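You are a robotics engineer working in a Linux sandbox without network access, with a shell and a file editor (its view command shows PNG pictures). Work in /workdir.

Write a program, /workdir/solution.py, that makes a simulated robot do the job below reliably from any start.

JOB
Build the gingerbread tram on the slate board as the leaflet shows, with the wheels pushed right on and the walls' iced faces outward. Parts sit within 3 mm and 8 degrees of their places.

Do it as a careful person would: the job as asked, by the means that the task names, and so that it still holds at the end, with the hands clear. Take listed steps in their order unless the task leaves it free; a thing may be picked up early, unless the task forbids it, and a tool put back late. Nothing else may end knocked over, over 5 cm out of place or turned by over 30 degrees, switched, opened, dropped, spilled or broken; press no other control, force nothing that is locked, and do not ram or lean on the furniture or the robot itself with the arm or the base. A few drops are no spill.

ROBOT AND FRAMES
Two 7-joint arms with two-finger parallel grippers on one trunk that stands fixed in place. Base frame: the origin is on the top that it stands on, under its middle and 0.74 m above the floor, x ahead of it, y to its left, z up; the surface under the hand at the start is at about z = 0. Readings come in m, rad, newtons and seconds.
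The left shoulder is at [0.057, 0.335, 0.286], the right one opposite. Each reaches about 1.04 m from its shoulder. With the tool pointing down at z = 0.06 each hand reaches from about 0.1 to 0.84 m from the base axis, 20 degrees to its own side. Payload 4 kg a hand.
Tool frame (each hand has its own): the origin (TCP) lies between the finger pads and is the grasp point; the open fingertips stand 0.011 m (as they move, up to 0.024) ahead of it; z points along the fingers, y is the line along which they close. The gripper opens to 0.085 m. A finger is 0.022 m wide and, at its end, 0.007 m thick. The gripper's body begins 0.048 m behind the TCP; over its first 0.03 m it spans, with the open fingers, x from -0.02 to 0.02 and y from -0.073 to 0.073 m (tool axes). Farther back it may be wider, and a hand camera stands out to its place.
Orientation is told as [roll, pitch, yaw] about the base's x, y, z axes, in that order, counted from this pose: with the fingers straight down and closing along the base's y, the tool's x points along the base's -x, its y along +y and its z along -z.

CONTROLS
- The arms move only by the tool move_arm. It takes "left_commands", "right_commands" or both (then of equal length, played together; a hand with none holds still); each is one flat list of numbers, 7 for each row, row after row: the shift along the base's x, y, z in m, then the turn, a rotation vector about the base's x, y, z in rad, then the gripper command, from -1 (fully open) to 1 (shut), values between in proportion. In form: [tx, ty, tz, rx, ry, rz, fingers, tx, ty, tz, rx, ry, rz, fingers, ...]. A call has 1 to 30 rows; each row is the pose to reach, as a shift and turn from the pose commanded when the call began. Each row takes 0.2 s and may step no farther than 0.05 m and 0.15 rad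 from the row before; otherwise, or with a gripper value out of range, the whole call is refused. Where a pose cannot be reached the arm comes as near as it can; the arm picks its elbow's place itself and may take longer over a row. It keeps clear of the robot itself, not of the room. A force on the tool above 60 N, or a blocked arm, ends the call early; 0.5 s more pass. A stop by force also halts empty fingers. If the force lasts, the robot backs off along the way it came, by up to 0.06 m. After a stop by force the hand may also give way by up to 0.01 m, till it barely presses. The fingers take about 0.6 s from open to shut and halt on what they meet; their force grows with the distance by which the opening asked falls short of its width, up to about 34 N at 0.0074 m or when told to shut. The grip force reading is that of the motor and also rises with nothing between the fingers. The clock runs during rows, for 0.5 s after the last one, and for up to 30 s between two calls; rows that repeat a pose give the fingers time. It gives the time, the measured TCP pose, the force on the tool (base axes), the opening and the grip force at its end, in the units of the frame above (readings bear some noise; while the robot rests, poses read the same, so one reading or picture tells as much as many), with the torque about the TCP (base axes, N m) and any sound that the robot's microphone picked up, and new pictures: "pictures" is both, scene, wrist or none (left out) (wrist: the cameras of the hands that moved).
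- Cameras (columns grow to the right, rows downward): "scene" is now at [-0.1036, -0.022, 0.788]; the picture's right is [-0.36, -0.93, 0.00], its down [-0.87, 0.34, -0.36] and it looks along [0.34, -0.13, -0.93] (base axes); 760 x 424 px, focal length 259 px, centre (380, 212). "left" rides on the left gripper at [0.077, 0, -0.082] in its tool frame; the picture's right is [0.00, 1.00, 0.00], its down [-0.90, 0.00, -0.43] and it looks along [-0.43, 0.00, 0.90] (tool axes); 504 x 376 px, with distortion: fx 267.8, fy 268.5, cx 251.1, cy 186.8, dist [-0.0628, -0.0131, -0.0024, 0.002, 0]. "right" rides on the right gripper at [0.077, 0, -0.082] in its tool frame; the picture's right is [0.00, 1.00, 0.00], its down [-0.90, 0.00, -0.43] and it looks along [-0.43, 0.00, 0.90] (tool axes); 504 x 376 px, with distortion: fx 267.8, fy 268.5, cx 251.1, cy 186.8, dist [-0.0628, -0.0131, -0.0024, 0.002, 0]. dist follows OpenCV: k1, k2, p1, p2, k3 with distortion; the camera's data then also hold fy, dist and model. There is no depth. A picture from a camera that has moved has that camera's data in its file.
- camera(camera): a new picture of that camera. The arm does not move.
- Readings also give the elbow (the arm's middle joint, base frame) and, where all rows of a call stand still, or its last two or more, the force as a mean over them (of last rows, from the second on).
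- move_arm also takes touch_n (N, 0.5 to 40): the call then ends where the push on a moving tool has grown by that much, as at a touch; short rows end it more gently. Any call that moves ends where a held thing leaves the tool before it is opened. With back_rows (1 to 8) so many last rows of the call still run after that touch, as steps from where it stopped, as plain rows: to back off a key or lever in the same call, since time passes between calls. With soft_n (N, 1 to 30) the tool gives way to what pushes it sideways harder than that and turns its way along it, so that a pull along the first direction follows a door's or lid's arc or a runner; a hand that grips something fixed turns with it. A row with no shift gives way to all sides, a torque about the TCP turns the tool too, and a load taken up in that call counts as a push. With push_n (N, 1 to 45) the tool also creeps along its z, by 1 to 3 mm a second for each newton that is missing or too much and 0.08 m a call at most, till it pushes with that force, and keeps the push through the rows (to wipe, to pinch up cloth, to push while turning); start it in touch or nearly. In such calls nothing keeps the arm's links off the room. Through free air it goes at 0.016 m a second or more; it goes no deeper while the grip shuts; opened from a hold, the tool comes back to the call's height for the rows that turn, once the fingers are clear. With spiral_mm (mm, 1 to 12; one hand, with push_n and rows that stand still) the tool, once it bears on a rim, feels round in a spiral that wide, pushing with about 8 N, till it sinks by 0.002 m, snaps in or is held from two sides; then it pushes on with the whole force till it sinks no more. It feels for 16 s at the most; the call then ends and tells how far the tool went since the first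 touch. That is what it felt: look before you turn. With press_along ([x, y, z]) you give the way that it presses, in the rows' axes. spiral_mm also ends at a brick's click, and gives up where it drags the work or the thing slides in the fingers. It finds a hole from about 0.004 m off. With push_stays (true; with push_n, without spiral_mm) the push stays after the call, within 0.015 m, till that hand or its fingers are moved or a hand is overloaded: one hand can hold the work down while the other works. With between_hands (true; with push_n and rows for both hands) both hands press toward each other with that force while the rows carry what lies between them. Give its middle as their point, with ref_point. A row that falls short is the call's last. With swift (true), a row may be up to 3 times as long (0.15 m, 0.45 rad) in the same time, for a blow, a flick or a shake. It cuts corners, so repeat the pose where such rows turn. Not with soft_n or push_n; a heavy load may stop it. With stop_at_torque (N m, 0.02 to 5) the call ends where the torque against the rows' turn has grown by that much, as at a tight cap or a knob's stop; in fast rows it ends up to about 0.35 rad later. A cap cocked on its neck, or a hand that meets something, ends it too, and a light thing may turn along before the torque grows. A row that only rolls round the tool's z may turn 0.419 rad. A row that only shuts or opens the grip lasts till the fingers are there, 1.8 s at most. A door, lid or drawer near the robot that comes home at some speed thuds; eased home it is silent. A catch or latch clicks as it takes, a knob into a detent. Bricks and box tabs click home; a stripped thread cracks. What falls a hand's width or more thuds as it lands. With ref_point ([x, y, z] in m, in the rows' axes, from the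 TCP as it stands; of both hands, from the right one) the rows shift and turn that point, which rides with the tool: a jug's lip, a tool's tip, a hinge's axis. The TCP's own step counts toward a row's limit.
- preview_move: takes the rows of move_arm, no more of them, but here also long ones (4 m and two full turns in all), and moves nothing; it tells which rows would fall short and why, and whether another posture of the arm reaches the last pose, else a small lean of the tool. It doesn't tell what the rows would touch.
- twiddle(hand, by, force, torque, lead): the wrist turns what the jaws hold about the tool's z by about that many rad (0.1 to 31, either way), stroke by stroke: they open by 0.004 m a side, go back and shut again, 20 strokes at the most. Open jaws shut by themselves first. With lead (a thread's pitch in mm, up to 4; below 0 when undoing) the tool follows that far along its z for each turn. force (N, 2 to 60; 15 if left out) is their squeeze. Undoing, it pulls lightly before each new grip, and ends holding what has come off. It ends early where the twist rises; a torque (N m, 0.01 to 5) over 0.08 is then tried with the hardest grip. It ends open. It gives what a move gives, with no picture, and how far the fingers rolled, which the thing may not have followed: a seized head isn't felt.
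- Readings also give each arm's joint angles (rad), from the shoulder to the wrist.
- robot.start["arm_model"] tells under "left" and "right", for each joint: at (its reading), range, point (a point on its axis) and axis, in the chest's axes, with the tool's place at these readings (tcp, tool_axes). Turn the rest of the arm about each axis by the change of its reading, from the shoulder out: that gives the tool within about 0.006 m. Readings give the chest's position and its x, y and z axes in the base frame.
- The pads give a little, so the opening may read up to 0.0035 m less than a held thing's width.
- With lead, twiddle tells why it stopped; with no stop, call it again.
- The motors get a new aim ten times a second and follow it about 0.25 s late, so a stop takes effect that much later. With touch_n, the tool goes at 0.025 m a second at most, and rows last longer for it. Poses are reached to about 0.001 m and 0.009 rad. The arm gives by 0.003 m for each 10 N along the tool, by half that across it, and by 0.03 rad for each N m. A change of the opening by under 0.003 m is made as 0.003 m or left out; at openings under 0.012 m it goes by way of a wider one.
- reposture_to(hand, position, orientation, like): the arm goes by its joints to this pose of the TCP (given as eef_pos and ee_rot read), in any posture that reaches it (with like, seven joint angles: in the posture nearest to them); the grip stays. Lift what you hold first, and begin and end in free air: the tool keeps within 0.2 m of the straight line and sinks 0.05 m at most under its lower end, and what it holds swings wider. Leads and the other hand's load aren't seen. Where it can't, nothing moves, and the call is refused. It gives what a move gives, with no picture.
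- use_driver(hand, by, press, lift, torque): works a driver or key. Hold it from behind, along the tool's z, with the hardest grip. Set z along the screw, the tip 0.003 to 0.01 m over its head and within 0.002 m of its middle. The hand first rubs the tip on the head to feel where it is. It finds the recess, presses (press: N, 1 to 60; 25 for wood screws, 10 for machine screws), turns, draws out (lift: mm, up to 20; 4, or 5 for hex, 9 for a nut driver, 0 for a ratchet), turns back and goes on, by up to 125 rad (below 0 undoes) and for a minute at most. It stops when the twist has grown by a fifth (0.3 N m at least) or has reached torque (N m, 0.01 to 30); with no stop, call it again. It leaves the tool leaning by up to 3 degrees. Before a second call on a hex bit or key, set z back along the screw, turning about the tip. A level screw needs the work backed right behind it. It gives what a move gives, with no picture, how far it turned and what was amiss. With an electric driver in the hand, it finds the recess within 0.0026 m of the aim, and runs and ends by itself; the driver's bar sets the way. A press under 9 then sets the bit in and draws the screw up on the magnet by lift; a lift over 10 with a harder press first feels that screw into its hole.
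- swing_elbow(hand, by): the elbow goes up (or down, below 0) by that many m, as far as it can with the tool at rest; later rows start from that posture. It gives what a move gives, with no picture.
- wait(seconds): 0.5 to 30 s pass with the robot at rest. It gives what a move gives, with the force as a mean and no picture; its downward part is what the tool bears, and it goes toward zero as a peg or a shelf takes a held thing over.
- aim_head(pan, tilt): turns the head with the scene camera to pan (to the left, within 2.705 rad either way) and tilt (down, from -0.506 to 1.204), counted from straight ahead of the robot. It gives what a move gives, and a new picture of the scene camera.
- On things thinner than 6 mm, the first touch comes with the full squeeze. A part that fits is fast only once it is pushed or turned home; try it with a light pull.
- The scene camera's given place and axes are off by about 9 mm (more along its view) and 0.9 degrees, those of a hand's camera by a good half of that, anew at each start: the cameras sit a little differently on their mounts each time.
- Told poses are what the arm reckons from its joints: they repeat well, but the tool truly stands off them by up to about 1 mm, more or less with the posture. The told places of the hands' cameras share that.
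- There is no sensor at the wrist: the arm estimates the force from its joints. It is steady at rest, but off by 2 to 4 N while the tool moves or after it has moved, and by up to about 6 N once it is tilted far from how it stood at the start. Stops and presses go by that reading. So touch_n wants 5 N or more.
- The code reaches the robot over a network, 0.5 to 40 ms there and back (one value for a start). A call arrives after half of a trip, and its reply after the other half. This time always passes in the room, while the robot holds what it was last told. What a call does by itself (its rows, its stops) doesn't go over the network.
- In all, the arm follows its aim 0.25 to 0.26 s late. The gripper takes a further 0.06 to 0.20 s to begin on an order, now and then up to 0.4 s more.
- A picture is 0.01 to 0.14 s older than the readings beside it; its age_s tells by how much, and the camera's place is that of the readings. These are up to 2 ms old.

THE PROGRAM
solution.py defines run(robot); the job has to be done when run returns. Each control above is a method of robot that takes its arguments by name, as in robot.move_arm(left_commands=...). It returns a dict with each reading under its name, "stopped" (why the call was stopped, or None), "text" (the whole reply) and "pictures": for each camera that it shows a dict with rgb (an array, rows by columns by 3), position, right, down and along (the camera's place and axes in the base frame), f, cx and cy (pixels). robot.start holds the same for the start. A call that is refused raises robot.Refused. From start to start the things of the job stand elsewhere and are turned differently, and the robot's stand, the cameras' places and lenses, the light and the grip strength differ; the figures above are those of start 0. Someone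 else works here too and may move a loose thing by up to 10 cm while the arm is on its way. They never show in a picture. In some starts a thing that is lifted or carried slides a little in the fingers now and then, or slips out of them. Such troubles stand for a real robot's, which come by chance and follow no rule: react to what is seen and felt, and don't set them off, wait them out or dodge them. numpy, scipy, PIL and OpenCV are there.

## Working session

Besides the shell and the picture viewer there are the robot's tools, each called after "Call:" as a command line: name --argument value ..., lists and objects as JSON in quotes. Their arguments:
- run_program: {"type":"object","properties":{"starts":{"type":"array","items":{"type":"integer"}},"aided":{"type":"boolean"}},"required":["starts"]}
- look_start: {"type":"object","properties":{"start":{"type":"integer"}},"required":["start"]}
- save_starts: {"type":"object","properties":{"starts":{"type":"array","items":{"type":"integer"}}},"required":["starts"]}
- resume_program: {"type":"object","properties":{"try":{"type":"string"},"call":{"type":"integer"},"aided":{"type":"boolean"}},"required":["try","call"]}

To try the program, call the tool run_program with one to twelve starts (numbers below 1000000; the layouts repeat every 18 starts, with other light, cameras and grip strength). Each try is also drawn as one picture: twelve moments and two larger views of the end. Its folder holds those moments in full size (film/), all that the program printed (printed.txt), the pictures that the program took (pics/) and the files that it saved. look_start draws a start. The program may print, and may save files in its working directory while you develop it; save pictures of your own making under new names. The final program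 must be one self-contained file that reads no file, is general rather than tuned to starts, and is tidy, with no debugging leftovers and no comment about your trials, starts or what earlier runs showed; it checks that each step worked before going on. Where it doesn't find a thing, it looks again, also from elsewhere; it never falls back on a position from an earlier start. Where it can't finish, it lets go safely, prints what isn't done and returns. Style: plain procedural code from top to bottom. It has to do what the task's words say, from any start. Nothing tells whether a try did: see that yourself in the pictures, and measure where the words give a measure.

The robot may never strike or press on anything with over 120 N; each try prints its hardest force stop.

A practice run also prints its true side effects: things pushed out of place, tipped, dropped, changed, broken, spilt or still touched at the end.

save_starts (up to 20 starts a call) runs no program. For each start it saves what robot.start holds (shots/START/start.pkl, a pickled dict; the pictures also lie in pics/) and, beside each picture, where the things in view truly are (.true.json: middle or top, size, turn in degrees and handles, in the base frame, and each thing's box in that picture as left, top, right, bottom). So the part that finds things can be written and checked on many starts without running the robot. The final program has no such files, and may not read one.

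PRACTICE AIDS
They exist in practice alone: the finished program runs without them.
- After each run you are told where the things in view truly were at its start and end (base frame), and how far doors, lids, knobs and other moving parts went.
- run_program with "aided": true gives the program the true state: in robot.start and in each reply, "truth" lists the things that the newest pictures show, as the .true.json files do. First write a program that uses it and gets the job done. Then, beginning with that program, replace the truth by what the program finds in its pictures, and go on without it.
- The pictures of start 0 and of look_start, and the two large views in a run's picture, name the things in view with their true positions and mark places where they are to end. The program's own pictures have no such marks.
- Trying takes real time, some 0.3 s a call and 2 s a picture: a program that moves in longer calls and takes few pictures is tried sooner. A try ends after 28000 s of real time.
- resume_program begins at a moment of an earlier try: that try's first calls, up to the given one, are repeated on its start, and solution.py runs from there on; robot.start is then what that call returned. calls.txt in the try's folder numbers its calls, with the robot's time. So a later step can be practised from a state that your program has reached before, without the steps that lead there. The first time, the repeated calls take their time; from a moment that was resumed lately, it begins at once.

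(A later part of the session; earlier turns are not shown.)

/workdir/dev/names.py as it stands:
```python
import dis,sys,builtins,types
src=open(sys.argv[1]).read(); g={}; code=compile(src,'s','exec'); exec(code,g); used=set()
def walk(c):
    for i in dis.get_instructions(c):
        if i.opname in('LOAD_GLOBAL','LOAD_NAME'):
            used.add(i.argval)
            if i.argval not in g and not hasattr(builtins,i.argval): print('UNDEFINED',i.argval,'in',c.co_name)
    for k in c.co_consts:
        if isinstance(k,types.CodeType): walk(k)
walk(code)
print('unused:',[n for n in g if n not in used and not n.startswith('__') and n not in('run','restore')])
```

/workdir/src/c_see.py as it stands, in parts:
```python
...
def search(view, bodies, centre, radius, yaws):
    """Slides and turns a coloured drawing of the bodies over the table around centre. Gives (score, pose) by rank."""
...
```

```bash
cd /workdir && cat > tmp/l4.py <<'E'
import glob,re,sys
rows=[]
for f in sorted(sum([glob.glob(f'/workdir/runs/{n}_start*/log.txt') for n in sys.argv[2:]],[])):
    cur=None
    for l in open(f):
        m=re.search(r"\] grip (\D+?)( \d)? \('(\w+)', (\d), (\d+), (\d+), ([-\d.]+), (\d+)\) (\S+) (\w+)",l)
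        if m:
            cur=None
            if m[1]==sys.argv[1]: cur=dict(f=f.split('/')[-2].replace('_start',' '),rank=m[4],w=None,F=None,pecks=0,ev='',slid=[]); rows.append(cur)
        elif cur:
            m=re.search(r"\] (width|firmer) (\S+) (\S+)",l)
            if m and not cur['pecks']: cur['w'],cur['F']=float(m[2]),float(m[3])
            cur['pecks']+=' caught ' in l
            if 'TROUBLE' in l and ('left the tool;' in l or 'slipped' in l): cur['ev']+='SLIP'
            if 'harness' in l: cur['ev']+='h'
            m=re.search(r"(SLID|held) .*\[(.*)\] (\S+) (\d+) (\S+) (\d)",l)
            if m and not cur['pecks']: cur['slid'].append([float(x) for x in m[2].split()])
import numpy as np
for c in sorted([c for c in rows if c['F']],key=lambda c:c['F']):
    s=np.sum(c['slid'],0) if c['slid'] else np.zeros(6)
    print('%s r%s F%.0f w%.1f p%d z%.0f/%.0f %s'%(c['f'],c['rank'],c['F'],c['w'],c['pecks'],s[2],s[4],c['ev']),end=' | ')
print()
E
python tmp/l4.py roof 043 044 045 046 048 049 | fold -w 230; echo;  python tmp/l4.py sign 048 049 | fold -w 230; cat tmp/j5.py
```

```text
049 134 r0 F7 w29.5 p0 z0/0 h | 049 139 r0 F7 w29.6 p0 z0/0 h | 048 124 r0 F7 w29.6 p0 z0/0 SLIP | 049 139 r0 F7 w29.6 p0 z0/0 SLIP | 048 112 r0 F7 w29.7 p1 z4/-1  | 049 142 r0 F7 w29.7 p1 z1/-5  | 049 141 r0 F7 w29.6 p1 z1/-8  | 
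049 132 r0 F8 w29.6 p1 z7/1  | 048 114 r0 F8 w29.4 p1 z0/-6  | 048 131 r0 F8 w29.6 p0 z0/0 SLIP | 049 136 r0 F8 w29.5 p0 z1/-6 h | 048 127 r0 F8 w29.6 p1 z0/-6  | 049 134 r0 F8 w29.5 p1 z0/-5  | 049 140 r0 F9 w29.6 p1 z1/-8  | 048
 126 r0 F9 w29.6 p1 z1/-7  | 046 113 r0 F10 w29.6 p1 z1/-10  | 048 128 r0 F10 w29.7 p1 z1/-10  | 048 130 r0 F10 w29.7 p1 z7/-12  | 048 125 r0 F10 w29.7 p1 z1/-7  | 048 129 r0 F10 w29.6 p1 z1/-9  | 049 141 r0 F10 w29.6 p0 z0/0 SLIP
 | 048 122 r0 F11 w29.5 p1 z1/-11  | 049 139 r0 F11 w29.6 p1 z1/-6  | 048 123 r0 F11 w29.7 p1 z1/-11  | 048 124 r0 F11 w29.6 p1 z1/-7  | 049 136 r2 F11 w29.2 p1 z1/-92  | 045 101 r0 F12 w29.7 p1 z1/-11  | 048 131 r0 F12 w29.6 p1 z
1/-13  | 049 135 r0 F12 w29.6 p1 z2/4  | 049 138 r0 F12 w29.6 p1 z1/-6  | 045 107 r0 F12 w29.7 p1 z1/-2  | 049 137 r0 F12 w29.1 p1 z1/-9  | 049 142 r0 F12 w29.7 p0 z0/0 h | 045 103 r0 F13 w29.3 p1 z1/-12  | 046 122 r0 F13 w28.3 p1
6 z4/5  | 046 115 r0 F15 w29.2 p1 z1/-10  | 045 110 r0 F15 w29.1 p1 z1/-19  | 045 105 r0 F15 w29.3 p1 z1/-12  | 045 106 r0 F16 w29.3 p1 z10/-17  | 046 122 r0 F16 w28.1 p16 z-0/2  | 045 102 r0 F16 w29.3 p1 z3/33  | 045 104 r0 F17 w
29.3 p1 z1/-9  | 046 112 r0 F18 w29.0 p1 z1/-25  | 045 100 r0 F18 w29.3 p1 z1/-15  | 046 121 r0 F19 w29.2 p6 z3/32  | 046 116 r0 F20 w28.9 p1 z0/-1  | 046 119 r0 F20 w29.1 p1 z2/-22  | 046 122 r0 F20 w28.1 p16 z1/-71  | 046 117 r0
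 F20 w28.9 p1 z1/-0  | 046 122 r0 F20 w28.3 p16 z7/-4  | 045 108 r0 F20 w29.1 p1 z1/-21  | 046 114 r0 F20 w29.1 p3 z1/-83  | 046 120 r0 F21 w28.4 p1 z3/-61  | 046 111 r0 F21 w29.2 p1 z2/-17  | 045 109 r0 F23 w28.8 p1 z3/-20  | 046
 118 r0 F23 w28.8 p5 z3/-54  | 045 7 r0 F24 w29.2 p2 z2/-7  | 043 7 r0 F24 w29.2 p1 z2/-6  | 

048 130 r0 F6 w33.6 p2 z-3/121  | 049 139 r0 F7 w33.6 p1 z-1/-3  | 048 130 r0 F7 w33.6 p1 z-0/-8  | 048 114 r0 F7 w33.6 p1 z-1/28  | 049 132 r0 F7 w33.5 p0 z0/0 h | 049 134 r0 F7 w33.5 p1 z-1/21  | 049 142 r0 F7 w33.6 p0 z0/0 h | 
049 142 r0 F7 w33.6 p1 z-0/6  | 049 135 r0 F7 w33.5 p1 z-0/21  | 049 132 r0 F7 w33.5 p1 z1/18  | 049 141 r0 F7 w33.6 p1 z-1/5  | 049 137 r0 F7 w33.6 p0 z0/0 h | 049 132 r0 F8 w33.5 p1 z1/19  | 049 137 r1 F8 w14.7 p1 z-0/74  | 049 
142 r0 F8 w15.1 p1 z0/4  | 048 131 r0 F8 w33.6 p1 z-0/19  | 049 136 r0 F8 w33.7 p1 z-0/7  | 048 122 r0 F8 w33.6 p1 z1/5  | 049 138 r0 F8 w33.6 p1 z10/7 h | 049 135 r0 F8 w33.5 p0 z0/0 h | 048 123 r0 F8 w33.6 p1 z-0/13  | 049 137 r
1 F8 w14.7 p1 z0/-1  | 049 139 r0 F8 w33.6 p1 z-0/-5  | 048 124 r0 F8 w33.6 p3 z-1/-214  | 049 132 r0 F8 w15.1 p0 z-0/3  | 048 122 r0 F8 w33.6 p1 z0/5  | 049 140 r0 F8 w33.6 p1 z0/14  | 048 129 r0 F8 w33.6 p1 z-1/-2  | 049 140 r0 
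F8 w33.6 p1 z-0/13  | 048 129 r0 F9 w33.6 p1 z0/1  | 048 128 r0 F9 w33.6 p1 z-0/14  | 049 134 r0 F9 w33.5 p1 z-0/16  | 048 123 r0 F9 w33.6 p1 z-0/-2  | 048 131 r0 F9 w33.6 p1 z-1/10  | 049 138 r0 F9 w33.6 p1 z-0/2  | 048 126 r0 F1
0 w33.7 p1 z-0/7  | 048 125 r0 F10 w33.6 p1 z-0/12  | 048 125 r0 F10 w33.6 p1 z-1/2  | 049 136 r1 F10 w14.8 p1 z-1/12  | 048 112 r0 F10 w33.7 p1 z0/9  | 049 141 r0 F10 w33.6 p1 z-1/14  | 048 124 r0 F10 w33.6 p1 z-1/20  | 048 114 r
0 F11 w33.3 p2 z-0/27  | 048 128 r0 F11 w33.3 p1 z0/2  | 048 124 r0 F11 w14.8 p0 z-0/-17  | 048 127 r0 F11 w33.2 p1 z-0/8  | 049 135 r1 F12 w14.8 p1 z1/1  | 049 137 r0 F12 w33.3 p0 z0/0 h | 048 112 r0 F12 w33.3 p1 z0/21  | 048 124
 r0 F12 w14.8 p1 z-1/-4  | 048 127 r0 F12 w34.0 p1 z0/-1  | 048 126 r0 F12 w33.7 p1 z-1/2  | 
exec(open('/workdir/dev/off.py').read())
import re,os
from multiprocessing import Pool
def scaled(solid,axis,k):
    S=np.ones(3); S[axis]=k; out=[]
    for p in solid['prisms']:
        s=S[p['axes']]; q=dict(p); q['start']=p['start']*s[:2]; q['side']=p['side']*s[:2]; q['low']=p['low']*s; q['high']=p['high']*s
        q['out']=np.c_[q['side'][:,1],-q['side'][:,0]]/norm(q['side'])[:,None]; out.append(q)
    return model(*out)
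KS=(1.02,1,0.98,0.96,0.94,0.92,0.9)
def best(f,name,axis):
    vs=load(f); held=CARRIER.get(name) in HANDS
    P=vs[0]['tool']@POSE[name] if held else POSE[name]
    V=[dict(v,hidden=[b for b in v['hidden'] if b[0] is not SOLID[name]]) for v in vs]
    R=[]
    for k in KS:
        M=scaled(SOLID[name],axis,k)
        g=max((refine(V,[(M,np.eye(4))],P@at(z=dz),[2*MM,1*MM,3*MM,0.02,0.04,0.02],all_but([name]),(6,3,2,1.5)) for dz in ((0,4) if held else (0,))),key=merit); R.append((merit(g),k,g['share']))
    return '%.2f(%.2f)'%max(R)[1:]
def one(a):
    d,name,axis=a; n=name.replace(' ','_'); L=open(d+'/log.txt').read()
    w=re.search(r'grip %s .*?width (\S+) (\S+)'%name,L,re.S); out=[os.path.basename(d),w.group(1),w.group(2)]
    for lab in ('pick','place','check'):
        fs=sorted(glob.glob(d+'/s*_%s_%s.pkl'%(n,lab)),key=lambda f:int(os.path.basename(f)[1:].split('_')[0]))
        if fs: out+=[lab,best(fs[0][len('/workdir/runs/'):-4],name,axis)]
        if lab=='pick' and len(fs)>1: out+=['pick2',best(fs[1][len('/workdir/runs/'):-4],name,axis)]
    return ' '.join(out)
if __name__=='__main__':
    with Pool(8) as p:
        for r in p.map(one,[(d,sys.argv[2],int(sys.argv[3])) for d in sorted(glob.glob('/workdir/runs/%s_start*'%sys.argv[1]))]): print(r)
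```

```bash
cd /workdir && cat >> tmp/l4.py <<'E'
E
cat > tmp/l5.py <<'E'
import io,contextlib,sys,numpy as np
for kind in ['wheel','floor','end wall','side wall','roof','sign','pantograph']:
    sys.argv=['x',kind,'045','046','048','049']; g={}
    with contextlib.redirect_stdout(io.StringIO()): exec(open('/workdir/tmp/l4.py').read(),g)
    R=[c for c in g['rows'] if c['F']]
    print(kind,len(R),'F quartiles',np.percentile([c['F'] for c in R],[0,25,50,75,100]).round(0),'slips',[(c['f'],c['rank'],c['F']) for c in R if 'SLIP' in c['ev']])
    print('    slides>3mm',[(c['f'][4:],round(c['F']),round(np.sum(c['slid'],0)[2])) for c in R if c['slid'] and np.sum(c['slid'],0)[2]>3.5])
E
python tmp/l5.py | fold -w 230
```

```text
wheel 200 F quartiles [ 0. 11. 13. 15. 21.] slips [('048 122', '0', 16.8), ('049 140', '0', 13.0), ('049 140', '0', 14.8), ('049 142', '0', 12.2)]
    slides>3mm []
floor 54 F quartiles [ 8. 13. 15. 17. 21.] slips [('045 105', '0', 13.8), ('048 114', '0', 16.0)]
    slides>3mm [('120', 19, 7), ('122', 19, 4), ('134', 16, 5)]
end wall 96 F quartiles [ 7. 11. 12. 15. 40.] slips [('046 113', '0', 7.8)]
    slides>3mm [('106', 12, 6), ('109', 15, 7), ('112', 11, 6), ('113', 7, 8), ('120', 14, 8), ('121', 14, 6), ('121', 15, 9), ('132', 12, 6), ('134', 12, 20), ('139', 11, 4), ('141', 12, 4)]
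side wall 102 F quartiles [ 7. 18. 26. 38. 42.] slips [('045 108', '0', 29.5), ('046 112', '0', 35.0), ('048 124', '0', 39.5), ('048 130', '0', 32.3), ('048 131', '0', 18.8)]
    slides>3mm [('100', 14, 5), ('105', 34, 11), ('108', 29, 4), ('108', 29, 10), ('114', 39, 8), ('120', 38, 7), ('140', 22, 7), ('140', 22, 8)]
roof 57 F quartiles [ 7.  9. 12. 18. 24.] slips [('048 124', '0', 6.8), ('048 131', '0', 7.9), ('049 139', '0', 7.2), ('049 141', '0', 10.2)]
    slides>3mm [('106', 16, 10), ('122', 20, 7), ('122', 13, 4), ('112', 7, 4), ('130', 10, 7), ('132', 8, 7)]
sign 98 F quartiles [ 6.  8.  8. 10. 14.] slips []
    slides>3mm [('138', 8, 10)]
pantograph 48 F quartiles [ 6. 13. 24. 37. 41.] slips [('049 136', '0', 11.8), ('049 137', '0', 6.5)]
    slides>3mm [('102', 12, 5), ('108', 28, 4), ('114', 15, 5), ('136', 12, 20), ('142', 24, 6)]
```

```bash
cd /workdir && ls runs/049_start134 | grep -E "^s(6[3-9]|[78])[0-9]+.*jpg" | tr '\n' ' '; awk '/DROP pantograph/{f=1} f' runs/049_start134/log.txt | sed -E 's/ +/ /g' | cut -c1-140 | head -40; ls runs/049_start134/pics | grep scene | head; python - <<'E'
import cv2,glob,numpy as np
ims=[cv2.imread(sorted(glob.glob(f'/workdir/runs/049_start{s}/pics/*scene.png'))[1]) for s in (134,143,142,133)]
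cv2.imwrite('/workdir/tmp/a.png',np.vstack([np.hstack(ims[:2]),np.hstack(ims[2:])]))
E
```

```text
s630_pantograph_trouble.jpg s644_around.jpg s657_around.jpg s657_pantograph_close.jpg s670_around.jpg s670_pantograph_close.jpg s682_around.jpg s695_around.jpg s695_pantograph_close.jpg s709_around.jpg s723_around.jpg s723_pantograph_close.jpg s732_around.jpg s754_around.jpg s754_pantograph_close.jpg s765_around.jpg s765_pantograph_close.jpg s775_around.jpg s782_around.jpg s782_pantograph_close.jpg s790_around.jpg s790_pantograph_close.jpg s804_around.jpg s815_around.jpg s828_around.jpg s828_pantograph_close.jpg s855_around.jpg s868_around.jpg s868_pantograph_close.jpg s882_around.jpg s882_pantograph_close.jpg s895_around.jpg [629 1421/2075] DROP pantograph move_arm [307.5 43.7 233.9] board [-32.05 85.17 233.13]
[629 1421/2075] TROUBLE pantograph the held thing left the tool (harness)
[644 1438/2111] stray [310.62 43.7 27. ] 0.126
[644 1438/2111] stray [416.88 93.7 141. ] 0.026
[657 1460/2144] stray [309.12 43.7 27. ] 0.164
[657 1460/2150] fallen pantograph (0.68, 263) [309.58 49.48 28.57] up [-0.02 0. 1. ] [(0.68, 490), (0.68, 487), (0.68, 485), (0.68, 489), (0
[657 1460/2150] shows pantograph 0.592
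[670 1485/2181] stray [299.87 39.7 39. ] 0.023
[670 1485/2184] fallen pantograph (0.66, 58) [310.93 49.04 25.65] up [-0.04 -0.03 1. ] [(0.56, -32), (0.67, -18), (0.58, -65), (0.54, -28), 
[670 1485/2184] shows pantograph 0.405
[682 1509/2209] stray [310.62 50. 45. ] 0.075
[695 1529/2233] stray [309.12 44. 27. ] 0.165
[695 1529/2238] fallen pantograph (0.7, 260) [309.87 49.59 27.99] up [-0.01 -0. 1. ] [(0.69, 360), (0.69, 358), (0.69, 360), (0.69, 358), (0
[695 1529/2238] shows pantograph 0.559
[709 1566/2271] stray [310.62 50. 45. ] 0.049
[723 1594/2304] stray [309.12 44. 27. ] 0.159
[723 1594/2309] fallen pantograph (0.69, 270) [309.74 49.78 28.05] up [ 0.02 -0. 1. ] [(0.68, 359), (0.69, 377), (0.69, 379), (0.69, 379), (
[723 1594/2309] shows pantograph 0.565
[732 1616/2326] stray [-84.38 318.75 3. ] 0.298
[732 1616/2326] stray [-81.25 390.62 3. ] 0.239
[734 1627/2331] REFUSED reposture_to right [-85.53 319.25 270. ] [1.79 1. 0. 0.69 0. 1.46 0.94] from [-0.85, 0.04, 0.119, 1.649, -0.007, 1.4
[734 1627/2331] detour
[736 1633/2333] REFUSED reposture_to right [-85.53 319.25 270. ] [1.79 1. 0. 0.69 0. 1.46 0.94] from [1.23, 0.171, 1.047, 1.578, -0.145, 1.4
[736 1633/2333] detour by rows
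[741 1639/2336] preview right hand would fall short: row 8, 9, 10, 11, 12 (row 8: the arm would meet the other arm; short by 0.009 m and 0.0
[742 1639/2337] REFUSED reposture_to right [-83.87 319.91 270. ] [ 1.85 0.99 0.2 0.69 -0.16 1.47 -0.56] from [1.395, 0.567, 0.302, 1.119, 0.
[742 1639/2337] detour
[744 1645/2339] REFUSED reposture_to right [-83.87 319.91 270. ] [ 1.85 0.99 0.2 0.69 -0.16 1.47 -0.56] from [1.241, 0.166, 1.054, 1.585, -0
[744 1645/2339] detour by rows
[749 1650/2341] preview right hand would fall short: row 7, 8, 9 (row 7: the arm would meet the other arm; short by 0.006 m and 0.017 rad; n
[765 1692/2376] stray [-90.25 380.12 3. ] 0.434
[765 1692/2376] stray [-90.25 452.12 3. ] 0.312
[765 1692/2379] fallen pantograph (0.29, 52) [-83.51 366.57 -8.3 ] up [-0.66 0.47 -0.59] [(0.34, -348), (0.35, -348), (0.34, -377), (0.35, -
[775 1714/2398] stray [ -78.12 -206.25 3. ] 0.207
[775 1714/2398] stray [ -81.25 -125. 3. ] 0.199
[782 1735/2412] stray [ -81.12 -135.75 3. ] 0.337
[782 1735/2412] stray [ -79.62 -323.25 9. ] 0.263
[782 1735/2414] fallen pantograph (0.4, 48) [ -68.22 -129.93 15.58] up [0.86 0.26 0.44] [(0.26, 128), (0.33, 239), (0.31, 188), (0.31, 12), 
[790 1759/2429] stray [ -91.75 -120.5 3. ] 0.365
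[790 1759/2429] stray [ -91.75 -192.5 3. ] 0.284
000_scene.json
000_scene.png
005_scene.json
005_scene.png
059_scene.json
059_scene.png
```

View /workdir/tmp/a.png

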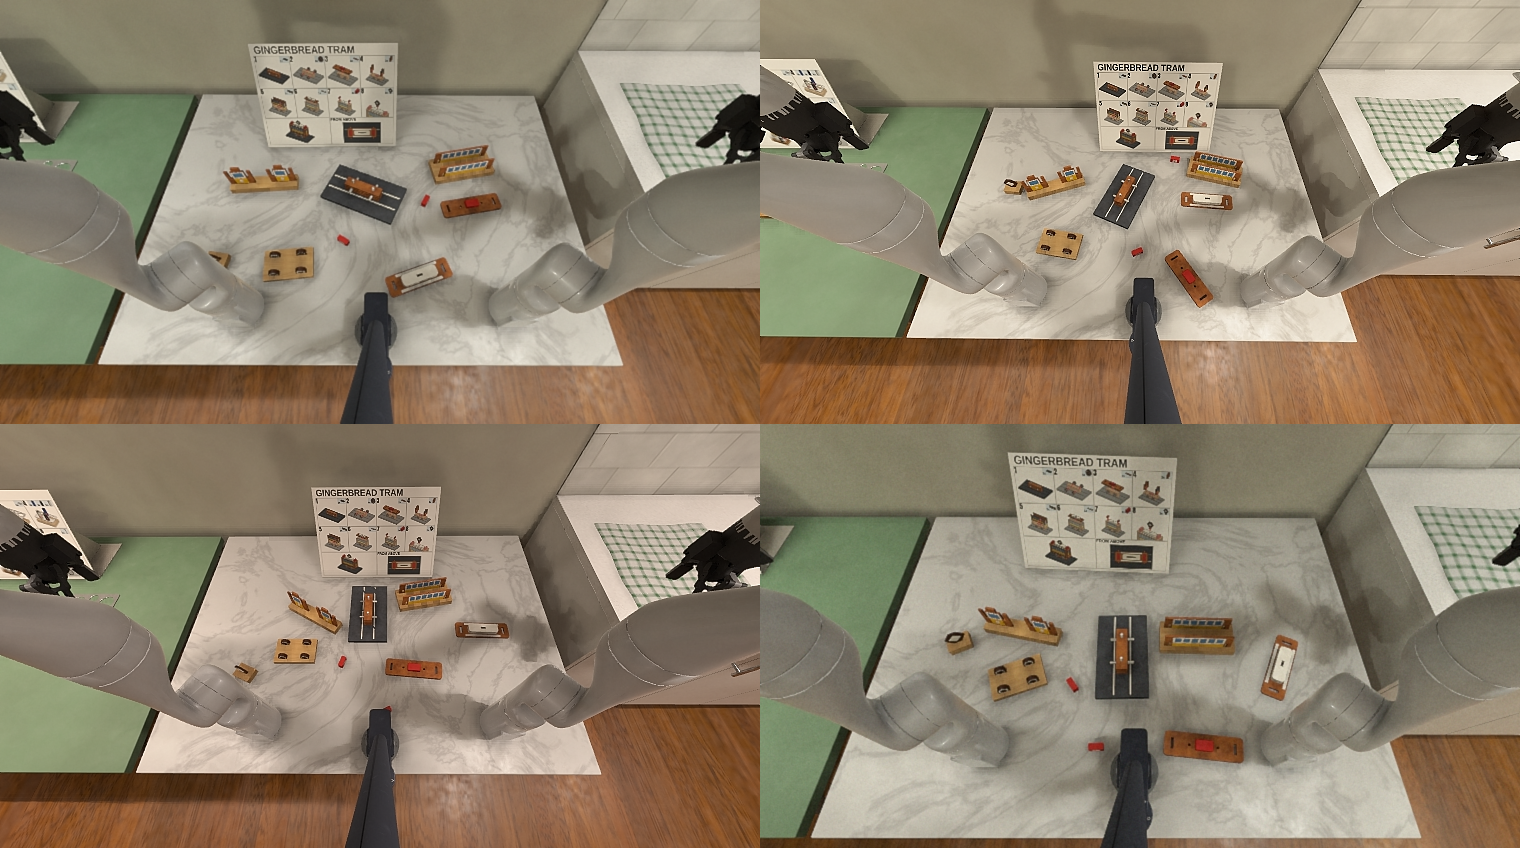

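```bash
cd /workdir; wc -l src/*; cat dev/build.sh dev/final.sh dev/rep.sh
```

```text
  276 src/a_geom.py
  105 src/b_parts.py
  227 src/c_see.py
  200 src/d_move.py
  334 src/e_world.py
  705 src/f_build.py
 1847 total
#!/bin/bash
# dev/build.sh [extra files] : concatenates src + dev hooks into solution.py
cd /workdir; cat src/[a-z]_*.py dev/hooks.py "$@" > solution.py; python dev/names.py solution.py && wc -l solution.py
#!/bin/bash
# dev/final.sh OUT : the final program = src without the NOTE/SHOW lines
cd /workdir; cat src/[a-z]_*.py | grep -vE '^\s*(NOTE|SHOW)\(' > "$1"; python -c "import ast,sys; ast.parse(open('$1').read())" && python dev/names.py "$1" && wc -l "$1"
#!/bin/bash
# dev/rep.sh NNN : short report of a batch
for d in /workdir/runs/$1_start${2:-*}; do echo "== $(basename $d) $(tail -1 $d/printed.txt | cut -c1-100)"; grep -E "TROUBLE|DROP|fallen|second grip|drag|PRESS|is home|glance" $d/log.txt | sed -E 's/ +/ /g; s/ [0-9]+\/[0-9]+\]/]/; s/(\[\([^)]*\), \([^)]*\), \([^)]*\), \([^)]*\)), [^]]*\]/\1]/' | sed -E "s/ \[\(.*//" | cut -c1-170 | head -${3:-30}; done
```

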